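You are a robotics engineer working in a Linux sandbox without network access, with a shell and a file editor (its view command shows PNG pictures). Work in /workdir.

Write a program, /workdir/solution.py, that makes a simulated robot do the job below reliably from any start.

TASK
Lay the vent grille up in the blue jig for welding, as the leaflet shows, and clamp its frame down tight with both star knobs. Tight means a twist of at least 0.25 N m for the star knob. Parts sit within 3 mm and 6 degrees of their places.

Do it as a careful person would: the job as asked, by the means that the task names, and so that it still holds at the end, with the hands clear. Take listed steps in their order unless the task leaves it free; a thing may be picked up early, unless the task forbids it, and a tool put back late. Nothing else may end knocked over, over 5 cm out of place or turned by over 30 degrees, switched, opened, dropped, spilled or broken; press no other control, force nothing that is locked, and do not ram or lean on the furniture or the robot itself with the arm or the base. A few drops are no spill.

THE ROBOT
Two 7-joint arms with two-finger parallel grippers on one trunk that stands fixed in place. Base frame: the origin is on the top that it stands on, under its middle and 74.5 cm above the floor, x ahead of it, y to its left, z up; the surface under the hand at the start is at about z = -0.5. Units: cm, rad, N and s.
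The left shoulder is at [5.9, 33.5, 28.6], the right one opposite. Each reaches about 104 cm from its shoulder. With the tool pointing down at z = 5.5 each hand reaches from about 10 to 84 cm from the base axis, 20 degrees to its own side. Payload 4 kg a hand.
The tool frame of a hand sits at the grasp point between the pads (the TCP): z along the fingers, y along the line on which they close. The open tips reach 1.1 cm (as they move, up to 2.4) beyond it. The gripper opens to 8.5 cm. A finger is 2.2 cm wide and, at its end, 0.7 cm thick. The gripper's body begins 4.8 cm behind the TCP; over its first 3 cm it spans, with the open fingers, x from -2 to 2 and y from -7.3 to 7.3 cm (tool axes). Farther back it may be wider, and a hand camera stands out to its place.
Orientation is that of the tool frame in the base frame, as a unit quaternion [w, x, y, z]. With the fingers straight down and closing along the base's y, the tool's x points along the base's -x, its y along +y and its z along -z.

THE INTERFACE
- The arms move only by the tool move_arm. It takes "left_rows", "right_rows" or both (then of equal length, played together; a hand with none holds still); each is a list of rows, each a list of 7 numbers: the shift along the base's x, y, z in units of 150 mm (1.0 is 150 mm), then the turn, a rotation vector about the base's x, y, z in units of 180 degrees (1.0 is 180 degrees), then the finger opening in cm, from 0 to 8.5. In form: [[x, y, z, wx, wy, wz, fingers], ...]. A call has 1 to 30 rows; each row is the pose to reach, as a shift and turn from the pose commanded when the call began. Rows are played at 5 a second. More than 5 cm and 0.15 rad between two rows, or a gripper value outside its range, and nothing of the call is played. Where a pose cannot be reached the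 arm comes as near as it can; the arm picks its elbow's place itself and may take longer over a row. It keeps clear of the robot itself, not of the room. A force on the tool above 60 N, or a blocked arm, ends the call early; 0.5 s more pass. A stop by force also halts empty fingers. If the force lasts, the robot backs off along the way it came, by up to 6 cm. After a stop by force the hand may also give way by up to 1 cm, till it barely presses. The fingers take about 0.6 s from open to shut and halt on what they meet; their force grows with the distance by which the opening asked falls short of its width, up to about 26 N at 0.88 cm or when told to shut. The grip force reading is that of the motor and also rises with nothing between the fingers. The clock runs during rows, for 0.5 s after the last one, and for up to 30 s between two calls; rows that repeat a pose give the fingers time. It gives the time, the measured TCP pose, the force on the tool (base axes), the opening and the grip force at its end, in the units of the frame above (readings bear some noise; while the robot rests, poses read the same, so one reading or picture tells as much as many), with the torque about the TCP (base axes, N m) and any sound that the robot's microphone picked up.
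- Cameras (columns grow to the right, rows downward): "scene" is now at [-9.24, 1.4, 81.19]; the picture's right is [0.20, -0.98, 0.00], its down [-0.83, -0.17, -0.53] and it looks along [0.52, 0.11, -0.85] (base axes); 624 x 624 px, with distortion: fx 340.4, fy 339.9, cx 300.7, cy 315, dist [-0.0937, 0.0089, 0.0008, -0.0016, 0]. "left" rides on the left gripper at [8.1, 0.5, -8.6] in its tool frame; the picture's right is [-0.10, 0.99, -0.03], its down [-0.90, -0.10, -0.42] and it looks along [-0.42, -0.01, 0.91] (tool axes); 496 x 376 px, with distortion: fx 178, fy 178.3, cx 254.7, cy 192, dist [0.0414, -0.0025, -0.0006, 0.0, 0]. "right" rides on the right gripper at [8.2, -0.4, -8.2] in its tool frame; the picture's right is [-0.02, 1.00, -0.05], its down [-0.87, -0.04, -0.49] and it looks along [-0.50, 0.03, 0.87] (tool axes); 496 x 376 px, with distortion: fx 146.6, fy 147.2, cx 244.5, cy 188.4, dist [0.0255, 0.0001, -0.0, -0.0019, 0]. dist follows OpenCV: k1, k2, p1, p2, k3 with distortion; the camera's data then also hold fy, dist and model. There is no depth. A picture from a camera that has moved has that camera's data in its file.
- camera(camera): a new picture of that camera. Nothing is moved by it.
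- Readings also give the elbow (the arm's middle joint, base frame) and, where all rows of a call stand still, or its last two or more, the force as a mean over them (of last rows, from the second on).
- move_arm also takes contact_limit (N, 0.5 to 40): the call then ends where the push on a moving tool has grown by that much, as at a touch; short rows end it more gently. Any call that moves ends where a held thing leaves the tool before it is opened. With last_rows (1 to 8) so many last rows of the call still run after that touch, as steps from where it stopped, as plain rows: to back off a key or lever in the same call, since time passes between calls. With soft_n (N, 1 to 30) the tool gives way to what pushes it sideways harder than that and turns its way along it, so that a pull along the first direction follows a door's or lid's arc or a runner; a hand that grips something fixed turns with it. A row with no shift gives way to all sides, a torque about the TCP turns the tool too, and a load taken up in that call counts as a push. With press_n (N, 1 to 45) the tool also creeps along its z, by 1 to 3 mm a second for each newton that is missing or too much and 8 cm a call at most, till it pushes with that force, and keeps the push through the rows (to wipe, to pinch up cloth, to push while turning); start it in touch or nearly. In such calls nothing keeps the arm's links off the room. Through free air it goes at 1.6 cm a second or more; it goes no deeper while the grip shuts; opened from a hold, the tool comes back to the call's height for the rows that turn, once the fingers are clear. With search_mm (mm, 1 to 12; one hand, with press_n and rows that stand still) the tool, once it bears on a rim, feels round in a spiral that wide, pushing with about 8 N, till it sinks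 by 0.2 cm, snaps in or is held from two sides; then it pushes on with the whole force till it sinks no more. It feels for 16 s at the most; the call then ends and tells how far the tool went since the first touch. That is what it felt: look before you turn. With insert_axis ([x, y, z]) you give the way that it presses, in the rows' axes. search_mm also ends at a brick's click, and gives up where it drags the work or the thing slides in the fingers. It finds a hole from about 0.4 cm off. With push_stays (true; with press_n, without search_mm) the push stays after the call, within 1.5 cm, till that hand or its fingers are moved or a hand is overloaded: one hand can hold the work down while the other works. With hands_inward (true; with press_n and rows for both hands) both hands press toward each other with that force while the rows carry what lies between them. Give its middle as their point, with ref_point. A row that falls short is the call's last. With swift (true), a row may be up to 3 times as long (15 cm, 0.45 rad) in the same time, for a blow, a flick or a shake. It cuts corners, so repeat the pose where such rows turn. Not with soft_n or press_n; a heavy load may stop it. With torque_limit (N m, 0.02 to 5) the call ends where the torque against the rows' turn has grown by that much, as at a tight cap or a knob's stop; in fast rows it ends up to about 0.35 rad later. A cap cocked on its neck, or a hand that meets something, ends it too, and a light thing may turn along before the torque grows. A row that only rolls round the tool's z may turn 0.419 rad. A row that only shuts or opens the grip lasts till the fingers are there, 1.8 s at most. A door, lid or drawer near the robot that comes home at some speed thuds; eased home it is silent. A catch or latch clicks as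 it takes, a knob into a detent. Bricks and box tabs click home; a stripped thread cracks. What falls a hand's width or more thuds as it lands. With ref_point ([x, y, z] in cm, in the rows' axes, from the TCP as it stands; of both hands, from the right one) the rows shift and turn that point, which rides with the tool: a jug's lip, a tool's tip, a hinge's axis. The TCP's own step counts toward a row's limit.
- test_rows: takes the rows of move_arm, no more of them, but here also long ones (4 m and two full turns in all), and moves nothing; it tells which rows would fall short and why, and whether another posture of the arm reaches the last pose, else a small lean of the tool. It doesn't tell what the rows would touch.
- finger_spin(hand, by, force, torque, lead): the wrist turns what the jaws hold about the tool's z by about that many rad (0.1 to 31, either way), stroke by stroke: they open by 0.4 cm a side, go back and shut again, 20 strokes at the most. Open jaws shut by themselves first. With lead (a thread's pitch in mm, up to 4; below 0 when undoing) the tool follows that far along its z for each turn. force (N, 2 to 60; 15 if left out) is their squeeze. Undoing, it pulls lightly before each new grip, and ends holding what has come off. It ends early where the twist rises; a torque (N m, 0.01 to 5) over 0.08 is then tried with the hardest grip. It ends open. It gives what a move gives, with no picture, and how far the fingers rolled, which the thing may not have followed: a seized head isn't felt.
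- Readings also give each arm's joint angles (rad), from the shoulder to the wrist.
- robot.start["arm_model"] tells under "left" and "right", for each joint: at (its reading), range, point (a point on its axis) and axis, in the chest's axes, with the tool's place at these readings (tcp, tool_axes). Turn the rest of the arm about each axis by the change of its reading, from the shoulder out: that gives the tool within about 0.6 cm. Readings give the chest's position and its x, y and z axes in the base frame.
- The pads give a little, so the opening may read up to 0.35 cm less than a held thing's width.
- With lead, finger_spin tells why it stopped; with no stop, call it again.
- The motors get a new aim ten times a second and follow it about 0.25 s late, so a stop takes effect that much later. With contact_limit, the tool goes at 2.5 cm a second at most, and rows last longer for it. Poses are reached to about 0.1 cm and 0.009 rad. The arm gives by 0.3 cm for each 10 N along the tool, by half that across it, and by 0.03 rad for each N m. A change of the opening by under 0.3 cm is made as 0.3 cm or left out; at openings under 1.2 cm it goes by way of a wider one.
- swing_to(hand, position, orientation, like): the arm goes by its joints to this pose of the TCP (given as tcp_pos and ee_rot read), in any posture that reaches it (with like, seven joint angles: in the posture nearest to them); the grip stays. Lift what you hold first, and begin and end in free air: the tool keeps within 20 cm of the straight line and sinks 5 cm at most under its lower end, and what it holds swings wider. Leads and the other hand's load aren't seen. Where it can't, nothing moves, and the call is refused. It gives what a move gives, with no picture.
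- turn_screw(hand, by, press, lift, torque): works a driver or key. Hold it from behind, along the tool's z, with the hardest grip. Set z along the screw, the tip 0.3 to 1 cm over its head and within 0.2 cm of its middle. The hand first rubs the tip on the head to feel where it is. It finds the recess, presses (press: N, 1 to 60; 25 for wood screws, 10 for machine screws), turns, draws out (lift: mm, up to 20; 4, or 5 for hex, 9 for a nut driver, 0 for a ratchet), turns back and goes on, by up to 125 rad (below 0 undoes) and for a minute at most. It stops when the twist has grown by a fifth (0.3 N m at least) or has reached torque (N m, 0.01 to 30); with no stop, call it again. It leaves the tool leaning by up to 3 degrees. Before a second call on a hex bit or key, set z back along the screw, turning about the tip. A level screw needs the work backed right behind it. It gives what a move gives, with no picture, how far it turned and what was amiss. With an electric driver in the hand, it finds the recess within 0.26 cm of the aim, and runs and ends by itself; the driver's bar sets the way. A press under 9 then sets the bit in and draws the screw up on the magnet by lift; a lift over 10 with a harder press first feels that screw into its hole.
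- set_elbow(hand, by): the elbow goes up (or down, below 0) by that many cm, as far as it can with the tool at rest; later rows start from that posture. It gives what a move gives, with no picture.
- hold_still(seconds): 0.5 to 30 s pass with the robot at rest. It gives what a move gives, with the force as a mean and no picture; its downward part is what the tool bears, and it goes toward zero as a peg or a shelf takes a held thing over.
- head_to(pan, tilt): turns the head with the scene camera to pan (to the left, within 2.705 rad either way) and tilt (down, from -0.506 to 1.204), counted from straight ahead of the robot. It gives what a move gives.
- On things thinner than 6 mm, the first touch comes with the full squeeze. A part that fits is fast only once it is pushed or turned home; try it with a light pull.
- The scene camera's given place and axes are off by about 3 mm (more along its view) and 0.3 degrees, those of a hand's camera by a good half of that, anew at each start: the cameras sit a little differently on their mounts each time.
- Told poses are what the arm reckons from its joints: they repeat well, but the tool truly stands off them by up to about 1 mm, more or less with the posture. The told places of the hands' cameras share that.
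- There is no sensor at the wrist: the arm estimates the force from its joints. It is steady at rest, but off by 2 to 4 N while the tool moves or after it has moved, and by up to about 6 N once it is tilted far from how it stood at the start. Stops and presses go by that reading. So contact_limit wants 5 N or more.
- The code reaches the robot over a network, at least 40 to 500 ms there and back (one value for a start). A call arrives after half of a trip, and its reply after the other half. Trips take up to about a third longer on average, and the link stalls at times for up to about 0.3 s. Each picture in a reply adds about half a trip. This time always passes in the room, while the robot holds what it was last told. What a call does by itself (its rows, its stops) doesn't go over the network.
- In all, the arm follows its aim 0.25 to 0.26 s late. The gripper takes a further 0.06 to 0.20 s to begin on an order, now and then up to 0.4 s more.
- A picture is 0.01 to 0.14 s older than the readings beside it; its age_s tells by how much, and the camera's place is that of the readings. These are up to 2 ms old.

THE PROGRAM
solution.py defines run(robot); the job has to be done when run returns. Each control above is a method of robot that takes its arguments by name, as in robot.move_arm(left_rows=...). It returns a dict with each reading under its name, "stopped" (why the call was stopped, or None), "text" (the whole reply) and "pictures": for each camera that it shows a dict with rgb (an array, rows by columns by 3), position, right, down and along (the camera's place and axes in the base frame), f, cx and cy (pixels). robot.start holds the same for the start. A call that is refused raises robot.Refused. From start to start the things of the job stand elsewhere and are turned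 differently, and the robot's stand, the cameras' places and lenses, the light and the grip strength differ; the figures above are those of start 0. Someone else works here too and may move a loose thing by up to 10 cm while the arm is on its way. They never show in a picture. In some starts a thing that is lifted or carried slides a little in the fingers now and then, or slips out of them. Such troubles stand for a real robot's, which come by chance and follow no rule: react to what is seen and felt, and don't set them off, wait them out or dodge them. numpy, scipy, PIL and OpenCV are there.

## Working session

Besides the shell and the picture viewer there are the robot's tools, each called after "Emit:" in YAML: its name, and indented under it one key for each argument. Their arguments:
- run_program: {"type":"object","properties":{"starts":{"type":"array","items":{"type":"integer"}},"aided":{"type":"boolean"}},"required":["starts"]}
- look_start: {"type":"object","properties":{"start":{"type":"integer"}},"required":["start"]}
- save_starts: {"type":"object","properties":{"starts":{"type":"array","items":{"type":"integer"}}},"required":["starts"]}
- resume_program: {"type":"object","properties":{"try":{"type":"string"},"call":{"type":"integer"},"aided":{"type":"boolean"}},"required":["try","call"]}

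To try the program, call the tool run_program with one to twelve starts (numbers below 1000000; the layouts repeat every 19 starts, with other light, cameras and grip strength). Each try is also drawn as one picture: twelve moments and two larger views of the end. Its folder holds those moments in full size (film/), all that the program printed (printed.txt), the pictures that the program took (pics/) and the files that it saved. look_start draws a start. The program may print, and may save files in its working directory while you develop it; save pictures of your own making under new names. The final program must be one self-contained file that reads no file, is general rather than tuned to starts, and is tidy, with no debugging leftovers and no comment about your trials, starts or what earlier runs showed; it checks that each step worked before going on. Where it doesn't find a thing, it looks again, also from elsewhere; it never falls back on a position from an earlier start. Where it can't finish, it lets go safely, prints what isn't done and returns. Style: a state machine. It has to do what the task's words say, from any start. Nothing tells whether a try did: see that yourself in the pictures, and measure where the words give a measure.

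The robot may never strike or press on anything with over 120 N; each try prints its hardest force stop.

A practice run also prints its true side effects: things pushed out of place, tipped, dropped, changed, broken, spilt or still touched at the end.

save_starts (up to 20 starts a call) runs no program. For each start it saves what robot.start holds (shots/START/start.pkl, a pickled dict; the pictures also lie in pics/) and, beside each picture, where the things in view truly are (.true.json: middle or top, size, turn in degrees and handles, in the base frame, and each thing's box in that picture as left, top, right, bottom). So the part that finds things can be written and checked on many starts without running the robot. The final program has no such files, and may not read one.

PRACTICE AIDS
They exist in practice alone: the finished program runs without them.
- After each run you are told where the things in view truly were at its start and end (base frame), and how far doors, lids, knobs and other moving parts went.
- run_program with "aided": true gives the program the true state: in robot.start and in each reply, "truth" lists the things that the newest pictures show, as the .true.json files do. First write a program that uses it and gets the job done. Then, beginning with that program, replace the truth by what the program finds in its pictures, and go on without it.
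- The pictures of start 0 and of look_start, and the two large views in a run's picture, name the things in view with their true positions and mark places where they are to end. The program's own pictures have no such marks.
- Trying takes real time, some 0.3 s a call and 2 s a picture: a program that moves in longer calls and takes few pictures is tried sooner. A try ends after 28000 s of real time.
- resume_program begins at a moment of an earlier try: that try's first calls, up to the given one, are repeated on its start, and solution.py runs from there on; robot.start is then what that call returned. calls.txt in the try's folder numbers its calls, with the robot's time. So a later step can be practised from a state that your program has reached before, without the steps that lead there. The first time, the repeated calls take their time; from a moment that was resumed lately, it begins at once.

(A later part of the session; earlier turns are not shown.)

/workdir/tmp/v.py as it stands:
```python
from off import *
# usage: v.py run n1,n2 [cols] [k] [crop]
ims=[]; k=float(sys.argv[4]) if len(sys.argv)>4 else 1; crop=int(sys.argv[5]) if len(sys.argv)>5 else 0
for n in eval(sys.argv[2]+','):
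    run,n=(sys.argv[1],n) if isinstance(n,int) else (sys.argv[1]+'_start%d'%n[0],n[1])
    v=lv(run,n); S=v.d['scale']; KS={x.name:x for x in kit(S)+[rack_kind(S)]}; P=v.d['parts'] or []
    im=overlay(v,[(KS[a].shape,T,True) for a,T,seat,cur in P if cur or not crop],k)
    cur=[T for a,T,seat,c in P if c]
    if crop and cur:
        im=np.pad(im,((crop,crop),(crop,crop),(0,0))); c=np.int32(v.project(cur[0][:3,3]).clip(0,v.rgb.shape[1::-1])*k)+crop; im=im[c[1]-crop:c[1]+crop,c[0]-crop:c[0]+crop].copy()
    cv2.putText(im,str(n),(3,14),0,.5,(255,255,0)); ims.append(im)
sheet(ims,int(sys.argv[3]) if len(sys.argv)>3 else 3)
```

Emit:
run_program:
  starts: [4,8,11,13,15,17]
  aided: true

```text
start 4: the program ran to its end; ended at 3266 s after 1093 calls; force stops 0; side effects: none; picture: runs/013_start4/film.png
truly, at the start (base frame, cm): long frame tube middle [22.5, 46.6, 0.8], turned 7.0 degrees; short frame tube middle [18.2, 60.3, 0.8], turned 24.0 degrees; long notched bar middle [36.3, -14.9, 2.1], turned -170.0 degrees; clamp bar middle [49.8, 25.4, 0.2], turned 96.0 degrees; long frame tube middle [13.7, 51.9, 0.8], turned -165.0 degrees; short frame tube middle [12.8, 72.2, 0.8], turned -12.0 degrees; long notched bar middle [36.9, -18.7, 2.1], turned -170.0 degrees; clamp bar middle [54.3, 55.9, 0.2], turned 116.0 degrees; short notched bar middle [34.3, -3.5, 2.1], turned 10.0 degrees; short notched bar middle [35.0, -7.3, 2.1], turned 10.0 degrees; short notched bar middle [35.6, -11.1, 2.1], turned 10.0 degrees; gilt ring middle [37.4, -25.1, 0.8], turned -28.0 degrees; gilt ring middle [57.6, -7.9, 0.8], turned -142.0 degrees; gilt ring middle [49.3, 15.3, 0.8], turned -71.0 degrees; gilt ring middle [44.2, 66.0, 0.8], turned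 6.0 degrees; star knob middle [49.5, 4.2, 1.0], turned -40.0 degrees
truly, at the end (base frame, cm): long frame tube middle [41.7, 24.0, 1.8], turned -80.0 degrees; short frame tube middle [33.4, 7.9, 1.8], turned -170.0 degrees; long notched bar middle [27.5, 21.5, 1.8], turned 100.0 degrees; clamp bar middle [27.8, 39.5, 3.4], turned 100.0 degrees; long frame tube middle [19.9, 20.2, 1.8], turned 100.0 degrees; short frame tube middle [28.3, 36.4, 1.8], turned 10.0 degrees; long notched bar middle [34.2, 22.7, 1.8], turned -80.0 degrees; clamp bar middle [33.9, 4.7, 3.4], turned 100.0 degrees; short notched bar middle [30.8, 22.1, 1.8], turned -170.0 degrees; short notched bar middle [31.9, 15.4, 1.8], turned 10.0 degrees; short notched bar middle [29.7, 28.8, 1.8], turned 9.0 degrees; gilt ring middle [22.3, 31.1, 1.8], turned -8.0 degrees; gilt ring middle [25.9, 10.8, 1.8], turned 14.0 degrees; gilt ring middle [35.9, 33.2, 1.8], turned 91.0 degrees; gilt ring middle [39.2, 13.2, 1.8], turned -101.0 degrees; star knob middle [27.8, 39.5, 5.3], turned 171.0 degrees
aim: the long tube has left the fingers
aim: the short tube has left the fingers
aim: the long bar has left the fingers
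aim: the short bar has left the fingers
pick: the fingers shut to 1.0 cm, which is not the short bar
aim: the ring has left the fingers
pick: the ring is no longer between the fingers
aim: the clamp has left the fingers
aim: the knob has left the fingers
Done: the grille is laid up and both knobs are tight.

start 8: the program ran to its end; ended at 2598 s after 760 calls; force stops 0; side effects: none; picture: runs/013_start8/film.png
truly, at the start (base frame, cm): long frame tube middle [28.3, 16.2, 0.4], turned -11.0 degrees; short frame tube middle [35.4, 30.5, 0.4], turned -8.0 degrees; long notched bar middle [21.1, -43.9, 1.6], turned 166.0 degrees; clamp bar middle [62.9, 26.7, 0.0], turned 13.0 degrees; long frame tube middle [36.2, 21.0, 0.4], turned -11.0 degrees; short frame tube middle [53.7, 38.0, 0.4], turned -80.0 degrees; long notched bar middle [20.3, -47.4, 1.6], turned -14.0 degrees; clamp bar middle [45.3, 45.1, 0.0], turned -56.0 degrees; short notched bar middle [23.7, -33.7, 1.6], turned 166.0 degrees; short notched bar middle [22.8, -37.1, 1.6], turned 166.0 degrees; short notched bar middle [22.0, -40.5, 1.6], turned 166.0 degrees; gilt ring middle [55.3, 14.1, 0.4], turned 112.0 degrees; gilt ring middle [45.1, -55.0, 0.4], turned 1.0 degrees; gilt ring middle [69.1, 20.3, 0.4], turned -22.0 degrees; gilt ring middle [53.3, 0.7, 0.4], turned 135.0 degrees; star knob middle [47.5, -42.4, 0.7], turned 37.0 degrees
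truly, at the end (base frame, cm): long frame tube middle [42.6, -8.7, 1.4], turned -101.0 degrees; short frame tube middle [35.3, 6.2, 1.4], turned -11.0 degrees; long notched bar middle [29.6, -6.1, 1.4], turned 79.0 degrees; clamp bar middle [35.8, 9.2, 2.9], turned -101.0 degrees; long frame tube middle [22.7, -4.8, 1.4], turned -101.0 degrees; short frame tube middle [30.1, -19.8, 1.4], turned -11.0 degrees; long notched bar middle [35.8, -7.4, 1.4], turned -101.0 degrees; clamp bar middle [29.4, -22.6, 2.9], turned 78.0 degrees; short notched bar middle [32.7, -6.7, 1.4], turned -11.0 degrees; short notched bar middle [34.0, -0.6, 1.4], turned 169.0 degrees; short notched bar middle [31.5, -12.9, 1.4], turned 168.0 degrees; gilt ring middle [36.9, -17.1, 1.4], turned 30.0 degrees; gilt ring middle [24.7, -14.7, 1.4], turned 38.0 degrees; gilt ring middle [28.3, 3.7, 1.4], turned 141.0 degrees; gilt ring middle [40.7, 1.2, 1.4], turned 1.0 degrees; star knob middle [29.5, -22.6, 4.6], turned 73.0 degrees
aim: the long tube has left the fingers
aim: the short tube has left the fingers
aim: the long bar has left the fingers
aim: the short bar has left the fingers
aim: the ring has left the fingers
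aim: the clamp has left the fingers
aim: the knob has left the fingers
Done: the grille is laid up and both knobs are tight.

start 11: the program ran to its end; ended at 3058 s after 998 calls; force stops 0; side effects: none; picture: runs/013_start11/film.png
truly, at the start (base frame, cm): long frame tube middle [41.3, 28.5, 0.6], turned -19.0 degrees; short frame tube middle [33.3, 44.5, 0.6], turned -36.0 degrees; long notched bar middle [27.4, -38.3, 1.9], turned 179.0 degrees; clamp bar middle [73.1, 30.4, 0.1], turned 160.0 degrees; long frame tube middle [39.3, 34.9, 0.6], turned -13.0 degrees; short frame tube middle [35.3, 49.4, 0.6], turned -31.0 degrees; long notched bar middle [27.3, -41.9, 1.9], turned -2.0 degrees; clamp bar middle [65.8, 49.6, 0.1], turned 48.0 degrees; short notched bar middle [27.6, -27.3, 1.9], turned 179.0 degrees; short notched bar middle [27.5, -30.9, 1.9], turned 179.0 degrees; short notched bar middle [27.5, -34.6, 1.9], turned 179.0 degrees; gilt ring middle [49.8, -14.8, 0.6], turned -44.0 degrees; gilt ring middle [46.8, -30.2, 0.6], turned 128.0 degrees; gilt ring middle [56.5, 1.0, 0.6], turned -16.0 degrees; gilt ring middle [58.0, 12.1, 0.6], turned 134.0 degrees; star knob middle [55.3, 36.8, 0.9], turned 143.0 degrees
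truly, at the end (base frame, cm): long frame tube middle [46.5, 0.8, 1.7], turned -105.0 degrees; short frame tube middle [39.8, 16.9, 1.7], turned 166.0 degrees; long notched bar middle [33.1, 4.4, 1.7], turned -105.0 degrees; clamp bar middle [40.6, 19.8, 3.2], turned 76.0 degrees; long frame tube middle [26.1, 6.2, 1.7], turned 75.0 degrees; short frame tube middle [32.8, -9.9, 1.7], turned -15.0 degrees; long notched bar middle [39.4, 2.7, 1.7], turned -105.0 degrees; clamp bar middle [32.1, -12.9, 3.2], turned 75.0 degrees; short notched bar middle [36.2, 3.5, 1.7], turned -15.0 degrees; short notched bar middle [37.9, 9.9, 1.7], turned 165.0 degrees; short notched bar middle [34.6, -2.8, 1.7], turned 165.0 degrees; gilt ring middle [40.1, -7.5, 1.7], turned -55.0 degrees; gilt ring middle [27.4, -4.4, 1.7], turned 173.0 degrees; gilt ring middle [45.1, 11.3, 1.7], turned 116.0 degrees; gilt ring middle [32.4, 14.7, 1.7], turned -123.0 degrees; star knob middle [40.5, 19.8, 5.0], turned 115.0 degrees
aim: the long tube has left the fingers
aim: the short tube has left the fingers
aim: the long bar has left the fingers
aim: the short bar has left the fingers
aim: the ring has left the fingers
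aim: the clamp has left the fingers
pick: the clamp is no longer between the fingers
aim: the knob has left the fingers
Done: the grille is laid up and both knobs are tight.

start 13: the program ran to its end; ended at 3335 s after 1058 calls; force stops 0; side effects: none; picture: runs/013_start13/film.png
truly, at the start (base frame, cm): long frame tube middle [29.6, 33.3, 0.9], turned 11.0 degrees; short frame tube middle [27.1, 37.4, 0.9], turned -173.0 degrees; long notched bar middle [32.6, -33.8, 2.1], turned 178.0 degrees; clamp bar middle [57.8, 45.4, 0.3], turned 90.0 degrees; long frame tube middle [15.4, 51.4, 0.9], turned -6.0 degrees; short frame tube middle [27.9, 45.6, 0.9], turned 5.0 degrees; long notched bar middle [32.4, -37.5, 2.1], turned 178.0 degrees; clamp bar middle [55.2, 37.1, 0.3], turned 108.0 degrees; short notched bar middle [33.0, -22.6, 2.1], turned 178.0 degrees; short notched bar middle [32.9, -26.4, 2.1], turned 178.0 degrees; short notched bar middle [32.7, -30.1, 2.1], turned 178.0 degrees; gilt ring middle [57.0, -10.7, 0.9], turned 53.0 degrees; gilt ring middle [53.1, 53.5, 0.9], turned 171.0 degrees; gilt ring middle [59.9, -22.9, 0.9], turned 10.0 degrees; gilt ring middle [55.0, 13.5, 0.9], turned -78.0 degrees; star knob middle [35.7, 54.1, 1.1], turned -17.0 degrees
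truly, at the end (base frame, cm): long frame tube middle [46.8, 8.4, 1.9], turned 101.0 degrees; short frame tube middle [33.5, 20.0, 1.9], turned 11.0 degrees; long notched bar middle [39.6, 7.0, 1.9], turned -79.0 degrees; clamp bar middle [33.0, 23.1, 3.4], turned 101.0 degrees; long frame tube middle [25.8, 4.2, 1.9], turned -79.0 degrees; short frame tube middle [39.0, -7.4, 1.9], turned 11.0 degrees; long notched bar middle [33.1, 5.7, 1.9], turned 101.0 degrees; clamp bar middle [39.6, -10.4, 3.4], turned 101.0 degrees; short notched bar middle [36.3, 6.3, 1.9], turned 11.0 degrees; short notched bar middle [35.0, 12.8, 1.9], turned 11.0 degrees; short notched bar middle [37.7, -0.2, 1.9], turned -169.0 degrees; gilt ring middle [44.7, -2.1, 1.9], turned 114.0 degrees; gilt ring middle [31.7, -4.7, 1.9], turned 53.0 degrees; gilt ring middle [27.9, 14.8, 1.9], turned 42.0 degrees; gilt ring middle [41.0, 17.3, 1.9], turned -118.0 degrees; star knob middle [39.6, -10.5, 5.3], turned -180.0 degrees
aim: the long tube has left the fingers
aim: the short tube has left the fingers
aim: the long bar has left the fingers
aim: the short bar has left the fingers
aim: the ring has left the fingers
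aim: the clamp has left the fingers
aim: the knob has left the fingers
Done: the grille is laid up and both knobs are tight.

start 15: the program ran to its end; ended at 3924 s after 1045 calls; force stops 0; side effects: none; picture: runs/013_start15/film.png
truly, at the start (base frame, cm): long frame tube middle [22.9, 22.8, 0.1], turned -177.0 degrees; short frame tube middle [25.5, 36.5, 0.1], turned -173.0 degrees; long notched bar middle [37.5, -39.4, 1.2], turned -177.0 degrees; clamp bar middle [61.3, 36.6, -0.4], turned -93.0 degrees; long frame tube middle [27.2, 29.4, 0.1], turned 8.0 degrees; short frame tube middle [22.8, 46.0, 0.1], turned 39.0 degrees; long notched bar middle [37.7, -42.8, 1.2], turned -177.0 degrees; clamp bar middle [33.0, 49.5, -0.4], turned 86.0 degrees; short notched bar middle [37.1, -29.2, 1.2], turned -177.0 degrees; short notched bar middle [37.2, -32.6, 1.2], turned -177.0 degrees; short notched bar middle [37.4, -36.0, 1.2], turned -177.0 degrees; gilt ring middle [67.4, -33.7, 0.1], turned -14.0 degrees; gilt ring middle [48.6, 41.9, 0.1], turned -102.0 degrees; gilt ring middle [51.1, 17.0, 0.1], turned 89.0 degrees; gilt ring middle [63.4, -20.1, 0.1], turned -119.0 degrees; star knob middle [48.5, 29.7, 0.3], turned 133.0 degrees
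truly, at the end (base frame, cm): long frame tube middle [45.2, 1.8, 1.0], turned -88.0 degrees; short frame tube middle [34.7, 14.2, 1.0], turned -177.0 degrees; long notched bar middle [38.4, 1.5, 1.0], turned 93.0 degrees; clamp bar middle [61.3, 36.6, -0.4], turned -93.0 degrees; long frame tube middle [25.6, 0.9, 1.0], turned -87.0 degrees; short frame tube middle [35.9, -11.6, 1.0], turned -177.0 degrees; long notched bar middle [32.4, 1.2, 1.0], turned 93.0 degrees; clamp bar middle [33.0, 49.5, -0.4], turned 86.0 degrees; short notched bar middle [35.4, 1.3, 1.0], turned -177.0 degrees; short notched bar middle [35.1, 7.4, 1.0], turned -177.0 degrees; short notched bar middle [45.0, -20.1, -0.6], turned -172.0 degrees; gilt ring middle [67.4, -33.7, 0.1], turned -14.0 degrees; gilt ring middle [48.6, 41.9, 0.1], turned -102.0 degrees; gilt ring middle [51.1, 17.0, 0.1], turned 89.0 degrees; gilt ring middle [63.4, -20.1, 0.1], turned -119.0 degrees; star knob middle [48.5, 29.7, 0.3], turned 133.0 degrees
aim: the long tube has left the fingers
pick: stopped in row 7 (left hand): the held thing left the tool; the commanded pose is now the measured one
pick: the fingers met something on their way down
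aim: the short tube has left the fingers
aim: the long bar has left the fingers
pick: stopped in row 3 (right hand): the held thing left the tool; the commanded pose is now the measured one
aim: the short bar has left the fingers
inspect: no hand can take the short bar where it lies
inspect: no hand can take the short bar where it lies
inspect: no hand can take the short bar where it lies
inspect: no hand can take the short bar where it lies
inspect: no hand can take the short bar where it lies
inspect: no hand can take the short bar where it lies
inspect: no hand can take the short bar where it lies
inspect: no hand can take the short bar where it lies
inspect: no hand can take the short bar where it lies
inspect: no hand can take the short bar where it lies
inspect: no hand can take the short bar where it lies
inspect: no hand can take the short bar where it lies
inspect: no hand can take the short bar where it lies
inspect: no hand can take the short bar where it lies
inspect: no hand can take the short bar where it lies
inspect: no hand can take the short bar where it lies
inspect: no hand can take the short bar where it lies
inspect: no hand can take the short bar where it lies
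inspect: no hand can take the short bar where it lies
inspect: no hand can take the short bar where it lies
inspect: no hand can take the short bar where it lies
inspect: no hand can take the short bar where it lies
inspect: no hand can take the short bar where it lies
inspect: no hand can take the short bar where it lies
inspect: no hand can take the short bar where it lies
inspect: no hand can take the short bar where it lies
inspect: no hand can take the short bar where it lies
inspect: no hand can take the short bar where it lies
inspect: no hand can take the short bar where it lies
inspect: no hand can take the short bar where it lies
pick: the fingers shut to 0.0 cm, which is not the short bar
inspect: no hand can take the short bar where it lies
pick: the fingers shut to 0.0 cm, which is not the short bar
Not done. Still to be put in place: 1 x short bar, 4 x ring, 2 x clamp, 2 x knob

start 17: the program ran to its end; ended at 2603 s after 842 calls; force stops 0; side effects: none; picture: runs/013_start17/film.png
truly, at the start (base frame, cm): long frame tube middle [42.0, 37.2, 0.2], turned 167.0 degrees; short frame tube middle [33.5, 8.7, 0.2], turned -2.0 degrees; long notched bar middle [20.9, -54.1, 1.4], turned -180.0 degrees; clamp bar middle [51.2, 2.6, -0.2], turned -15.0 degrees; long frame tube middle [23.0, 14.5, 0.2], turned 15.0 degrees; short frame tube middle [38.5, 30.1, 0.2], turned 175.0 degrees; long notched bar middle [20.9, -57.5, 1.4], turned -180.0 degrees; clamp bar middle [53.3, 12.9, -0.2], turned 162.0 degrees; short notched bar middle [20.8, -44.0, 1.4], turned -180.0 degrees; short notched bar middle [20.8, -47.4, 1.4], turned -180.0 degrees; short notched bar middle [20.8, -50.7, 1.4], turned -180.0 degrees; gilt ring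 middle [63.2, 18.7, 0.2], turned -8.0 degrees; gilt ring middle [57.4, -44.5, 0.2], turned 47.0 degrees; gilt ring middle [43.9, 17.6, 0.2], turned -50.0 degrees; gilt ring middle [51.4, -26.1, 0.2], turned 116.0 degrees; star knob middle [45.6, -46.8, 0.5], turned 159.0 degrees
truly, at the end (base frame, cm): long frame tube middle [23.3, -14.7, 1.2], turned -92.0 degrees; short frame tube middle [33.5, -2.4, 1.2], turned -3.0 degrees; long notched bar middle [36.0, -15.3, 1.2], turned -93.0 degrees; clamp bar middle [33.7, 0.4, 2.6], turned 85.0 degrees; long frame tube middle [42.8, -15.6, 1.2], turned -93.0 degrees; short frame tube middle [32.5, -27.9, 1.2], turned 177.0 degrees; long notched bar middle [30.0, -15.0, 1.2], turned 88.0 degrees; clamp bar middle [32.3, -30.8, 2.6], turned 88.0 degrees; short notched bar middle [33.0, -15.2, 1.2], turned 177.0 degrees; short notched bar middle [33.3, -9.1, 1.2], turned 177.0 degrees; short notched bar middle [32.8, -21.2, 1.2], turned 178.0 degrees; gilt ring middle [26.7, -23.8, 1.2], turned 160.0 degrees; gilt ring middle [27.5, -5.7, 1.2], turned -23.0 degrees; gilt ring middle [38.6, -24.5, 1.2], turned 140.0 degrees; gilt ring middle [39.3, -6.4, 1.2], turned 16.0 degrees; star knob middle [32.3, -30.7, 4.2], turned -155.0 degrees
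aim: the long tube has left the fingers
aim: the short tube has left the fingers
aim: the long bar has left the fingers
aim: the short bar has left the fingers
pick: the fingers shut to 0.0 cm, which is not the short bar
aim: the ring has left the fingers
aim: the clamp has left the fingers
aim: the knob has left the fingers
Done: the grille is laid up and both knobs are tight.
```

```bash
cd /workdir/tmp && n=$(grep -n "INJECT drop short bar" ../runs/013_start15/log.txt | cut -d: -f1); tail -n +$n ../runs/013_start15/log.txt | grep -v "best 0.00\|CHOOSE\|RECOVER" | cut -c1-170 | head -14; grep -n "PICK.*short bar" -A2 ../runs/013_start15/log.txt | tail -8 | cut -c1-170; grep -c HAND_OVER ../runs/013*/log.txt; grep -n "unwary\|no free" ../runs/013*/log.txt | cut -c1-200; sed -n '/^PICK/,/^AIM/p' ../runs/013_start4/log.txt | head -5 | cut -c1-150
```

```text
  INJECT drop short bar [ 41.76 -18.49   8.59]
  TROUBLE the short bar has left the fingers
SEARCH t1552 r1318 c171 
  views v124-126
  FOUND no short bar best 0.14
SURVEY t1586 r1364 c190 
  views v128-128
  views v129-129
  views v130-130
  views v131-131
  views v132-132
  views v133-133
  fit seek_rack rack v127 [ 37.2 -35.9  -0.3] d [ 0.1  -0.16  0.  ] [ 0.   0.  -0.1] sup 0.90 0.00 
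  views v134-136
--
721:PICK t3570 r3590 c1197 short bar right w0.48 op0.98 rough0 at [1.35 0.   0.4 ] z[-0. -0. -1.]
722-  fit pick short bar v282 [48.2 -3.1  0.1] d [-0.06  0.08  0.  ] [0. 0. 1.] sup 0.78 0.00 err [ -5.05 -12.49  -0.91] tilt 0/0
723-  play take [-0.   -0.   -0.04] F [-1.  4.  1.] M [-0.53  0.08  0.02] op 0.00 
--
756:PICK t3809 r3787 c1263 short bar right w1.10 op1.60 rough1 at [-0.    0.14  0.38] z[-0.   -0.34 -0.94]
757-  fit pick short bar v300 [48.2 -3.8  0.1] d [ 0.15 -0.07  0.  ] [0.  0.  0.5] sup 0.70 0.00 err [ 5.86 12.47 -0.91] tilt 0/0
758-  play take [ 0.04  0.   -0.02] F [-3. -1.  1.] M [ 0.09 -0.23  0.02] op 0.00 
../runs/013_start11/log.txt:0
../runs/013_start13/log.txt:0
../runs/013_start15/log.txt:1
../runs/013_start17/log.txt:1
../runs/013_start4/log.txt:1
../runs/013_start8/log.txt:1
PICK t318 r280 c46 long tube left w2.14 op4.14 rough0 at [-0.02  0.    0.1 ] z[ 0.17  0.   -0.98]
  fit pick long tube v24 [22.5 46.6  0.8] d [ 0.   -0.03  0.  ] [0. 0. 0.] sup 0.97 0.00 err [ 0.02 -0.04 -0.04] tilt 0/0
  play take [0.01 0.01 0.01] F [ 2. -1.  2.] M [ 0.32  0.06 -0.05] op 2.13 
CARRY t330 r289 c47 
AIM t330 r289 c47 
```

```bash
cd /workdir/tmp && n=$(grep -n "INJECT drop short bar" ../runs/013_start15/log.txt | cut -d: -f1); tail -n +$n ../runs/013_start15/log.txt | grep -i "found.*short bar\|SURVEY\|SEARCH" | grep -v "best 0.00"| cut -c1-170 | head -24; for s in 4 8 15 17; do grep -A8 -B5 HAND_OVER ../runs/013_start$s/log.txt | grep -v "^CARRY\|^AIM\|fit appr" | cut -c1-150; done; python3 v.py 013_start15 "124,125,126,127,282,300" 3 0.8
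```

```text
SEARCH t1552 r1318 c171 
  FOUND no short bar best 0.14
SURVEY t1586 r1364 c190 
  fit survey rack v134 [ 37.3 -36.   -0.3] d [0.05 0.   0.  ] [0.  0.  0.1] sup 0.99 0.00 
  found short bar v134 [ 37.1 -32.6   1.2] b 0.35 err [-0.08  0.04  0.03] tilt 0/0
  found short bar v134 [ 37.  -29.2   1.2] b 0.24 err [-0.04  0.03  0.03] tilt 0/0
  FOUND no short bar best 0.35
  FOUND no short bar best 0.08
  found short bar v127 [ 44.9 -20.1  -0.6] b 0.36 err [-0.1  -0.01 -0.02] tilt 90/90
SEARCH t1720 r1586 c320 
  fit search knob v137 [ 52.8 -21.3   0.3] d [-0.    0.02  0.  ] [0.  0.  0.1] sup 0.91 0.00 err [ 43.15 -27.55   0.03] tilt 0/0
  FOUND short bar v137 [ 44.9 -20.1  -0.6] b 0.42 err [-0.12 -0.02 -0.02] tilt 90/90
SEARCH t1779 r1642 c341 
  fit search knob v140 [ 52.8 -21.3   0.3] d [0.01 0.   0.  ] [0.  0.  0.5] sup 0.91 0.00 err [ 42.94 -27.91   0.03] tilt 0/0
  FOUND short bar v140 [ 44.9 -20.2  -0.6] b 0.42 err [-0.12 -0.04 -0.02] tilt 90/90
SEARCH t1936 r1785 c364 
  fit search knob v155 [ 52.8 -21.3   0.3] d [-0.01  0.01  0.  ] [0.  0.  0.7] sup 0.90 0.00 err [ 42.86 -28.01   0.03] tilt 0/0
  FOUND short bar v155 [ 44.9 -20.1  -0.6] b 0.41 err [-0.13 -0.02 -0.02] tilt 90/90
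SEARCH t1952 r1818 c384 
  fit search knob v158 [ 52.8 -21.3   0.3] d [0.02 0.01 0.  ] [0.  0.  0.6] sup 1.00 0.00 err [ 42.91 -27.97   0.03] tilt 0/0
  FOUND short bar v158 [ 44.9 -20.1  -0.6] b 0.42 err [-0.13 -0.01 -0.02] tilt 90/90
SEARCH t1999 r1866 c403 
  fit search knob v161 [ 52.8 -21.3   0.3] d [0.02 0.03 0.  ] [0.  0.  0.6] sup 1.01 0.00 err [ 42.91 -27.96   0.03] tilt 0/0
  FOUND short bar v161 [ 44.9 -20.1  -0.6] b 0.40 err [-0.12 -0.   -0.02] tilt 90/90
PICK t1733 r1619 c341 short bar left w2.14 op4.14 rough0 at [ 0.   -0.12  0.  ] z[-0. -0. -1.]
  fit pick short bar v138 [ 22.7 -18.8  -0. ] d [0.04 0.03 0.  ] [-0.  -0.  -0.1] sup 1.00 0.00 err [ 0.03 -0.02 -0.04] tilt 90/90
  play take [-0.03 -0.01  0.04] F [-1.  1.  2.] M [-0.21 -0.13  0.05] op 2.13 
HAND_OVER t1745 r1629 c341 
  fit has_slid short bar v139 [38.  -0.   9.5] d [-0.14  0.04  0.03] [-0.   0.5  0.1] sup 0.89 0.00 err [ 0.05 -0.02 -0.06] tilt 45/45
  play take [-0.01 -0.02  0.01] F [-1.  1.  0.] M [-0.25  0.05 -0.33] op 0.53 
  fit has_slid short bar v141 [32.  15.3  8.1] d [-0.05 -0.05  0.32] [0.1 0.7 0.3] sup 1.00 0.00 err [-0.15  0.05 -0.37] tilt 1/0
INSERT t1800 r1692 c342 
  play insert [0.04 0.04 0.08] F [0. 2. 1.] M [-0.36  0.09 -0.26] op 0.53 
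RELEASE t1806 r1700 c342 
PICK t994 r812 c108 long bar left w1.96 op3.96 rough0 at [ 0.    0.12 -0.  ] z[-0. -0. -1.]
  fit pick long bar v78 [37.9 20.3 -0.3] d [0.03 0.05 0.  ] [-0.  0. -0.] sup 1.00 0.00 err [-0.1   0.08  0.  ] tilt 90/90
  play take [-0.05 -0.   -0.01] F [ 0. -1.  2.] M [0.17 0.29 0.02] op 1.96 
HAND_OVER t1008 r824 c108 
  fit has_slid long bar v79 [38.   0.   8.9] d [-0.11  0.06 -0.02] [-0.1 -0.1  0.3] sup 0.96 0.00 err [ 0.07 -0.01  0.01] tilt 45/45
  play take [-0.01  0.03 -0.03] F [-1.  1.  1.] M [-0.43 -0.27 -0.21] op 0.48 
  fit has_slid long bar v81 [29.6 -6.2  7.5] d [-0.07 -0.02  0.03] [ 0.  -0.3  0.2] sup 0.87 0.00 err [ 0.02 -0.03 -0.14] tilt 0/0
INSERT t1070 r903 c110 
  play insert [0.01 0.   0.03] F [-0.  1.  0.] M [-0.17  0.06  0.02] op 0.48 
RELEASE t1078 r912 c110 
PICK t1206 r983 c145 long bar left w1.90 op3.90 rough0 at [ 0.    0.12 -0.  ] z[ 0.  0. -1.]
  fit pick long bar v101 [37.5 26.5 -0.6] d [-0.02  0.01  0.  ] [ 0. -0. -0.] sup 0.98 0.00 err [-0.03 -0.04 -0.02] tilt 90/90
  play take [ 0.04 -0.01 -0.04] F [ 2. -0.  1.] M [0.02 0.31 0.18] op 1.89 
HAND_OVER t1217 r993 c145 
  fit has_slid long bar v102 [38.   0.   8.4] d [-0.03 -0.02 -0.  ] [-0.   0.2  0.2] sup 0.84 0.00 err [-0.03 -0.01  0.01] tilt 45/46
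  play take [-0.    0.04 -0.05] F [-2.  0. -5.] M [ 0.76 -0.3  -0.23] op 0.48 
  fit has_slid long bar v104 [38.4  1.5  7. ] d [-0.11 -0.01 -0.01] [0.  0.2 0.1] sup 0.93 0.00 err [ 0.15 -0.07 -0.11] tilt 0/0
INSERT t1280 r1075 c146 
  play insert [0.03 0.05 0.02] F [-1.  1. -2.] M [0.04 0.06 0.08] op 0.48 
RELEASE t1286 r1083 c146 
PICK t930 r757 c114 long bar right w1.89 op3.89 rough0 at [ 0.   -0.12  0.  ] z[-0.  0. -1.]
  fit pick long bar v78 [25.1  9.8 -0.5] d [-0.06 -0.    0.  ] [ 0.  0. -0.] sup 0.99 0.00 err [0.   0.05 0.02] tilt 90/90
  play take [ 0.01 -0.03 -0.03] F [1. 2. 2.] M [-0.31  0.39 -0.07] op 1.89 
HAND_OVER t941 r766 c115 
  fit has_slid long bar v79 [38.  -0.   8.5] d [ 0.04 -0.01  0.  ] [0.  0.3 0.3] sup 0.84 0.00 err [-0.06  0.04 -0.  ] tilt 45/45
  play take [-0.07 -0.01 -0.01] F [ 0. -1. -0.] M [0.08 0.09 0.03] op 0.48 
  fit has_slid long bar v81 [ 36.  -15.3   7.1] d [ 0.17  0.02 -0.1 ] [ 0.1 -0.7  0. ] sup 0.94 0.00 err [-0.09  0.04  0.07] tilt 1/0
INSERT t987 r824 c116 
  play insert [ 0.04 -0.06  0.06] F [ 0. -1.  2.] M [ 0.26  0.04 -0.08] op 0.48 
RELEASE t993 r832 c116 
```

View /workdir/tmp/o.png

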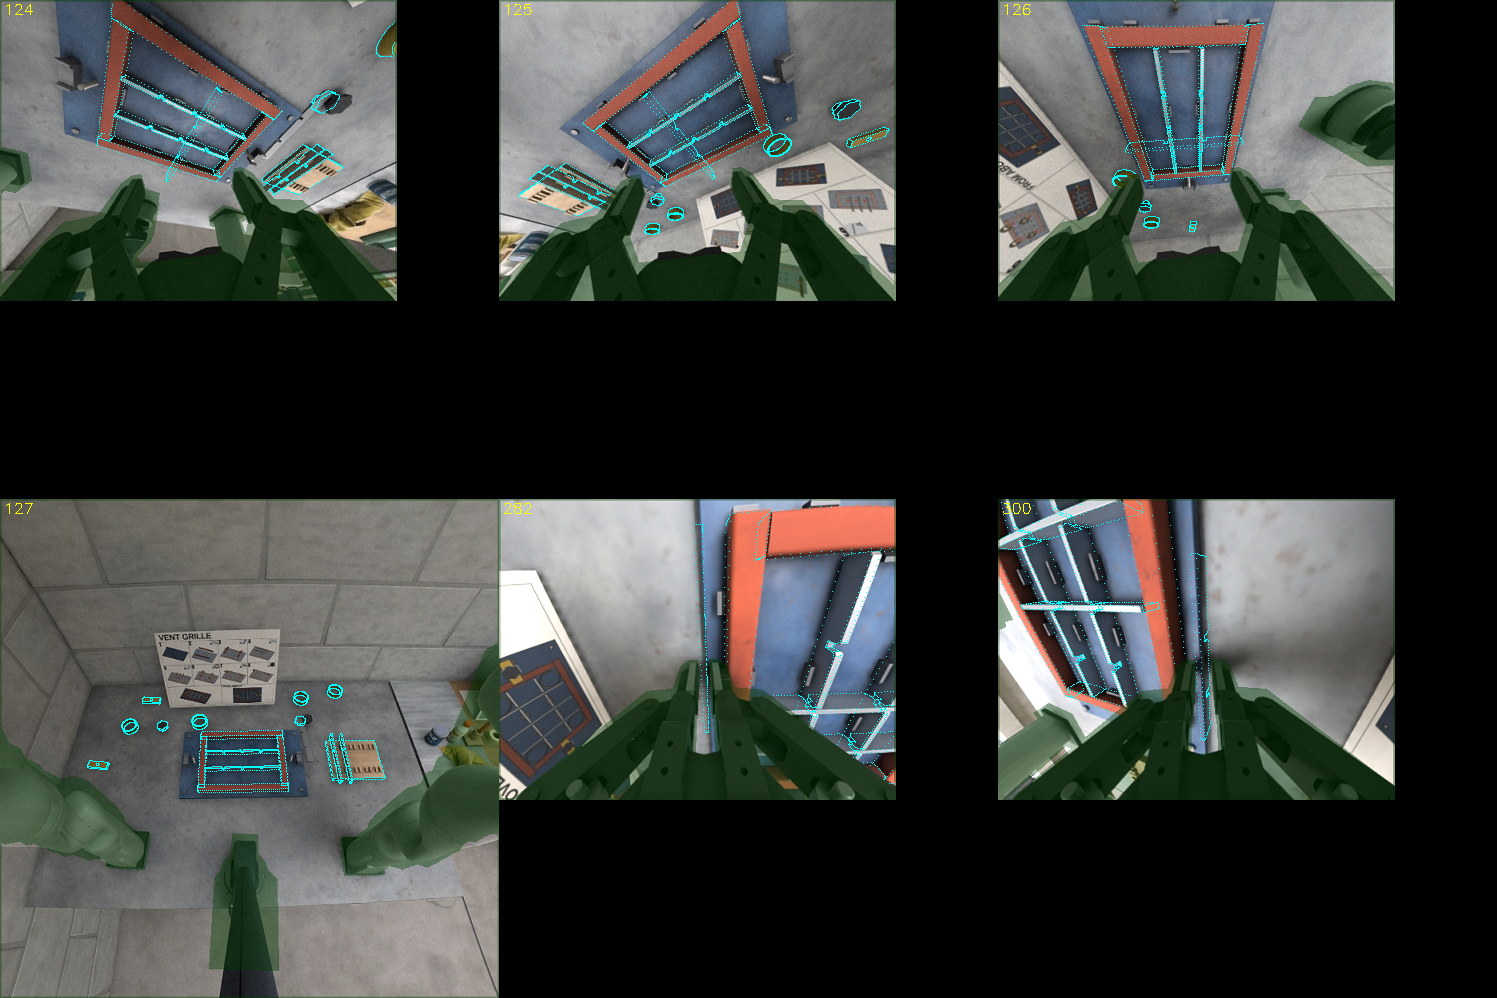

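```bash
cd /workdir/tmp; sed -n 700,775p ../runs/013_start15/log.txt | grep -v "best 0.00\|CHOOSE\|RECOVER\|views\|ring\|clamp\|knob\|rack" | cut -c1-150; grep -n -B8 -A6 "fingers shut to" ../runs/013_start{17,4}/log.txt | grep -v "best 0.00\|CHOOSE\|RECOVER\|views\|fit appr\|APPROACH" | cut -c22-180; python3 l.py 013_start4 | head -8
```

```text
  FOUND no short bar best 0.01
  found short bar v270 [48.5 -3.2  0.1] b 0.12 err [ -5.07 -12.92  -0.91] tilt 0/0
INSPECT t3550 r3578 c1197 
  fit inspect short bar v280 [48.5 -3.2  0.1] d [0.07 0.34 0.  ] [ 0.   0.  -0.7] sup 0.57 0.00 err [ -4.84 -12.64  -0.91] tilt 0/0
APPROACH t3566 r3587 c1197 
  fit approach short bar v281 [48.2 -3.1  0.1] d [-0.02  0.14  0.  ] [0. 0. 1.] sup 0.79 0.00 err [ -5.09 -12.42  -0.91] tilt 0/0
  fit approach short bar v280 [48.2 -3.1  0.1] d [0.   0.01 0.  ] [ 0.   0.  -0.3] sup 0.61 0.00 err [ -4.78 -12.66  -0.91] tilt 0/0
PICK t3570 r3590 c1197 short bar right w0.48 op0.98 rough0 at [1.35 0.   0.4 ] z[-0. -0. -1.]
  fit pick short bar v282 [48.2 -3.1  0.1] d [-0.06  0.08  0.  ] [0. 0. 1.] sup 0.78 0.00 err [ -5.05 -12.49  -0.91] tilt 0/0
  play take [-0.   -0.   -0.04] F [-1.  4.  1.] M [-0.53  0.08  0.02] op 0.00 
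  play take [ 0.08 -0.    0.02] F [1. 4. 2.] M [-0.51 -0.06  0.  ] op 1.25 
  TROUBLE the fingers shut to 0.0 cm, which is not the short bar
SEARCH t3581 r3597 c1197 
  FOUND short bar v283 [48.2 -1.9  0.1] b 0.12 err [ 3.78 12.62 -0.91] tilt 0/0
INSPECT t3609 r3628 c1211 
  fit inspect short bar v286 [48.2 -1.9  0.1] d [-0.03 -0.82  0.  ] [0. 0. 0.] sup 0.42 0.00 err [ 3.75 11.8  -0.91] tilt 0/0
SEARCH t3637 r3642 c1212 
  FOUND short bar v287 [48.5 -4.9  0.1] b 0.12 err [ 6.81 12.81 -0.91] tilt 0/0
INSPECT t3667 r3675 c1228 
  fit inspect short bar v290 [48.5 -4.9  0.1] d [-0.12 -0.52  0.  ] [ 0.   0.  -0.1] sup 0.87 0.00 err [ 6.68 12.3  -0.91] tilt 0/0
  TROUBLE no hand can take the short bar where it lies
SEARCH t3700 r3693 c1229 
  FOUND short bar v291 [47.9  4.3  0.1] b 0.11 err [-2.4  12.63 -0.91] tilt 0/0
INSPECT t3722 r3721 c1245 
  fit inspect short bar v294 [47.9  4.3  0.1] d [-0.16 -1.54  0.  ] [0. 0. 0.] sup 0.98 0.00 err [-2.56 11.09 -0.91] tilt 0/0
SEARCH t3754 r3740 c1246 
  FOUND short bar v295 [48.6 -3.9  0.1] b 0.11 err [ 5.77 12.92 -0.91] tilt 0/0
INSPECT t3770 r3765 c1262 
  fit inspect short bar v298 [48.6 -3.9  0.1] d [-0.21 -0.45  0.  ] [ 0.  0. -1.] sup 0.69 0.00 err [ 5.35 12.56 -0.91] tilt 0/0
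APPROACH t3803 r3784 c1263 
  fit approach short bar v299 [48.1 -3.7  0.1] d [0.14 0.15 0.  ] [0.  0.  1.4] sup 0.64 0.00 err [ 5.79 12.57 -0.91] tilt 0/0
  fit approach short bar v298 [48.1 -3.7  0.1] d [0.08 0.11 0.  ] [0.  0.  0.8] sup 0.52 0.00 err [ 5.6  12.59 -0.91] tilt 0/0
PICK t3809 r3787 c1263 short bar right w1.10 op1.60 rough1 at [-0.    0.14  0.38] z[-0.   -0.34 -0.94]
  fit pick short bar v300 [48.2 -3.8  0.1] d [ 0.15 -0.07  0.  ] [0.  0.  0.5] sup 0.70 0.00 err [ 5.86 12.47 -0.91] tilt 0/0
  play take [ 0.04  0.   -0.02] F [-3. -1.  1.] M [ 0.09 -0.23  0.02] op 0.00 
  play take [ 0.04  0.   -0.02] F [-2. -1.  1.] M [ 0.07 -0.19  0.04] op 1.89 
  TROUBLE the fingers shut to 0.0 cm, which is not the short bar
SEARCH t3820 r3795 c1263 
  FOUND short bar v301 [ 67.4 -16.4   0.1] b 0.17 err [-13.22 -18.49   0.69] tilt 0/90
INSPECT t3843 r3823 c1277 
  fit inspect short bar v304 [ 67.4 -16.4   0.1] d [-0.22 -0.52  0.  ] [0.  0.  0.1] sup 0.14 0.00 err [-13.46 -18.99   0.69] tilt 0/90
SEARCH t3874 r3842 c1279 
  FOUND no short bar best 0.09
SURVEY t3909 r3871 c1288 
FINISH t3909 r3871 c1288 
og.txt-241-  fit inspect short bar v98 [ 35.8 -18.5   3.1] d [0.31 0.02 0.  ] [0. 0. 0.] sup 0.89 0.00 err [-13.03   1.79   1.85] tilt 0/0
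og.txt-245-PICK t1180 r1018 c139 short bar right w0.47 op2.47 rough0 at [ 0.  -0.  -0.8] z[-0. -0. -1.]
og.txt-246-  fit pick short bar v100 [ 35.8 -18.7   3.1] d [-0.   -0.05  0.  ] [ 0.   0.  -0.1] sup 0.71 0.00 err [-13.11   1.71   1.85] tilt 0/0
og.txt-247-  play take [-0.01 -0.04  0.01] F [1. 0. 0.] M [-0.03  0.36  0.06] op 0.00 
og.txt-248-  play take [-0.01 -0.04  0.  ] F [1. 0. 0.] M [-0.03  0.36  0.06] op 1.29 
og.txt:249:  TROUBLE the fingers shut to 0.0 cm, which is not the short bar
og.txt-251-SEARCH t1189 r1024 c139 
og.txt-253-  FOUND short bar v101 [ 33.4 -31.7   1.2] b 0.28 err [-0.01  0.04 -0.03] tilt 0/0
og.txt-255-INSPECT t1212 r1061 c158 

g.txt-304-  fit inspect short bar v118 [38.9 14.   3.2] d [ 0.   -0.01  0.  ] [ 0.  -0.   0.1] sup 1.03 0.00 err [ 0.06  0.07 -0.03] tilt 90/90
g.txt-308-PICK t1495 r1402 c294 short bar left w2.19 op3.19 rough1 at [ 0.   -0.28 -0.1 ] z[-0.    0.34 -0.94]
g.txt-309-  fit pick short bar v120 [38.9 14.1  3.2] d [0.03 0.02 0.  ] [-0. -0.  0.] sup 0.99 0.00 err [ 0.11  0.1  -0.03] tilt 90/90
g.txt-310-  play take [0.26 0.05 0.75] F [ 2.  3. 15.] M [ 0.06  0.53 -0.02] op 0.99 
g.txt-311-  play take [0.22 0.05 1.37] F [2. 2. 0.] M [-0.06  0.23  0.08] op 3.00 fell short
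g.txt:312:  TROUBLE the fingers shut to 1.0 cm, which is not the short bar
g.txt-314-  play rise [-0.24 -0.08 -1.36] F [ 0. -0. -0.] M [0.19 0.16 0.09] op 3.00 fell short
g.txt-315-SEARCH t1506 r1412 c294 
g.txt-317-  fit search ring v121 [49.3 15.1  0.8] d [-0.03 -0.23  0.  ] [0.  0.  0.2] sup 0.93 0.00 err [ 0.04 -0.03 -0.04] tilt 0/0
g.txt-318-  FOUND short bar v121 [38.7 13.9  3.2] b 0.59 err [ 0.05  0.07 -0.03] tilt 90/90
== 013_start4 647 FINISH t3256 r3010 c438 
51  INJECT drop long tube [31.63 33.5 16.87]
52  TROUBLE the long tube has left the fingers
54 SEARCH t356 r313 c51 
58  FOUND long tube v27 [30.7 30.5 1.8] b 0.49 err [-0.13 0.05 0.] tilt 0/90
109  INJECT drop short tube [26.39 50.38 9.66]
110  TROUBLE the short tube has left the fingers
112 SEARCH t590 r488 c64 
```

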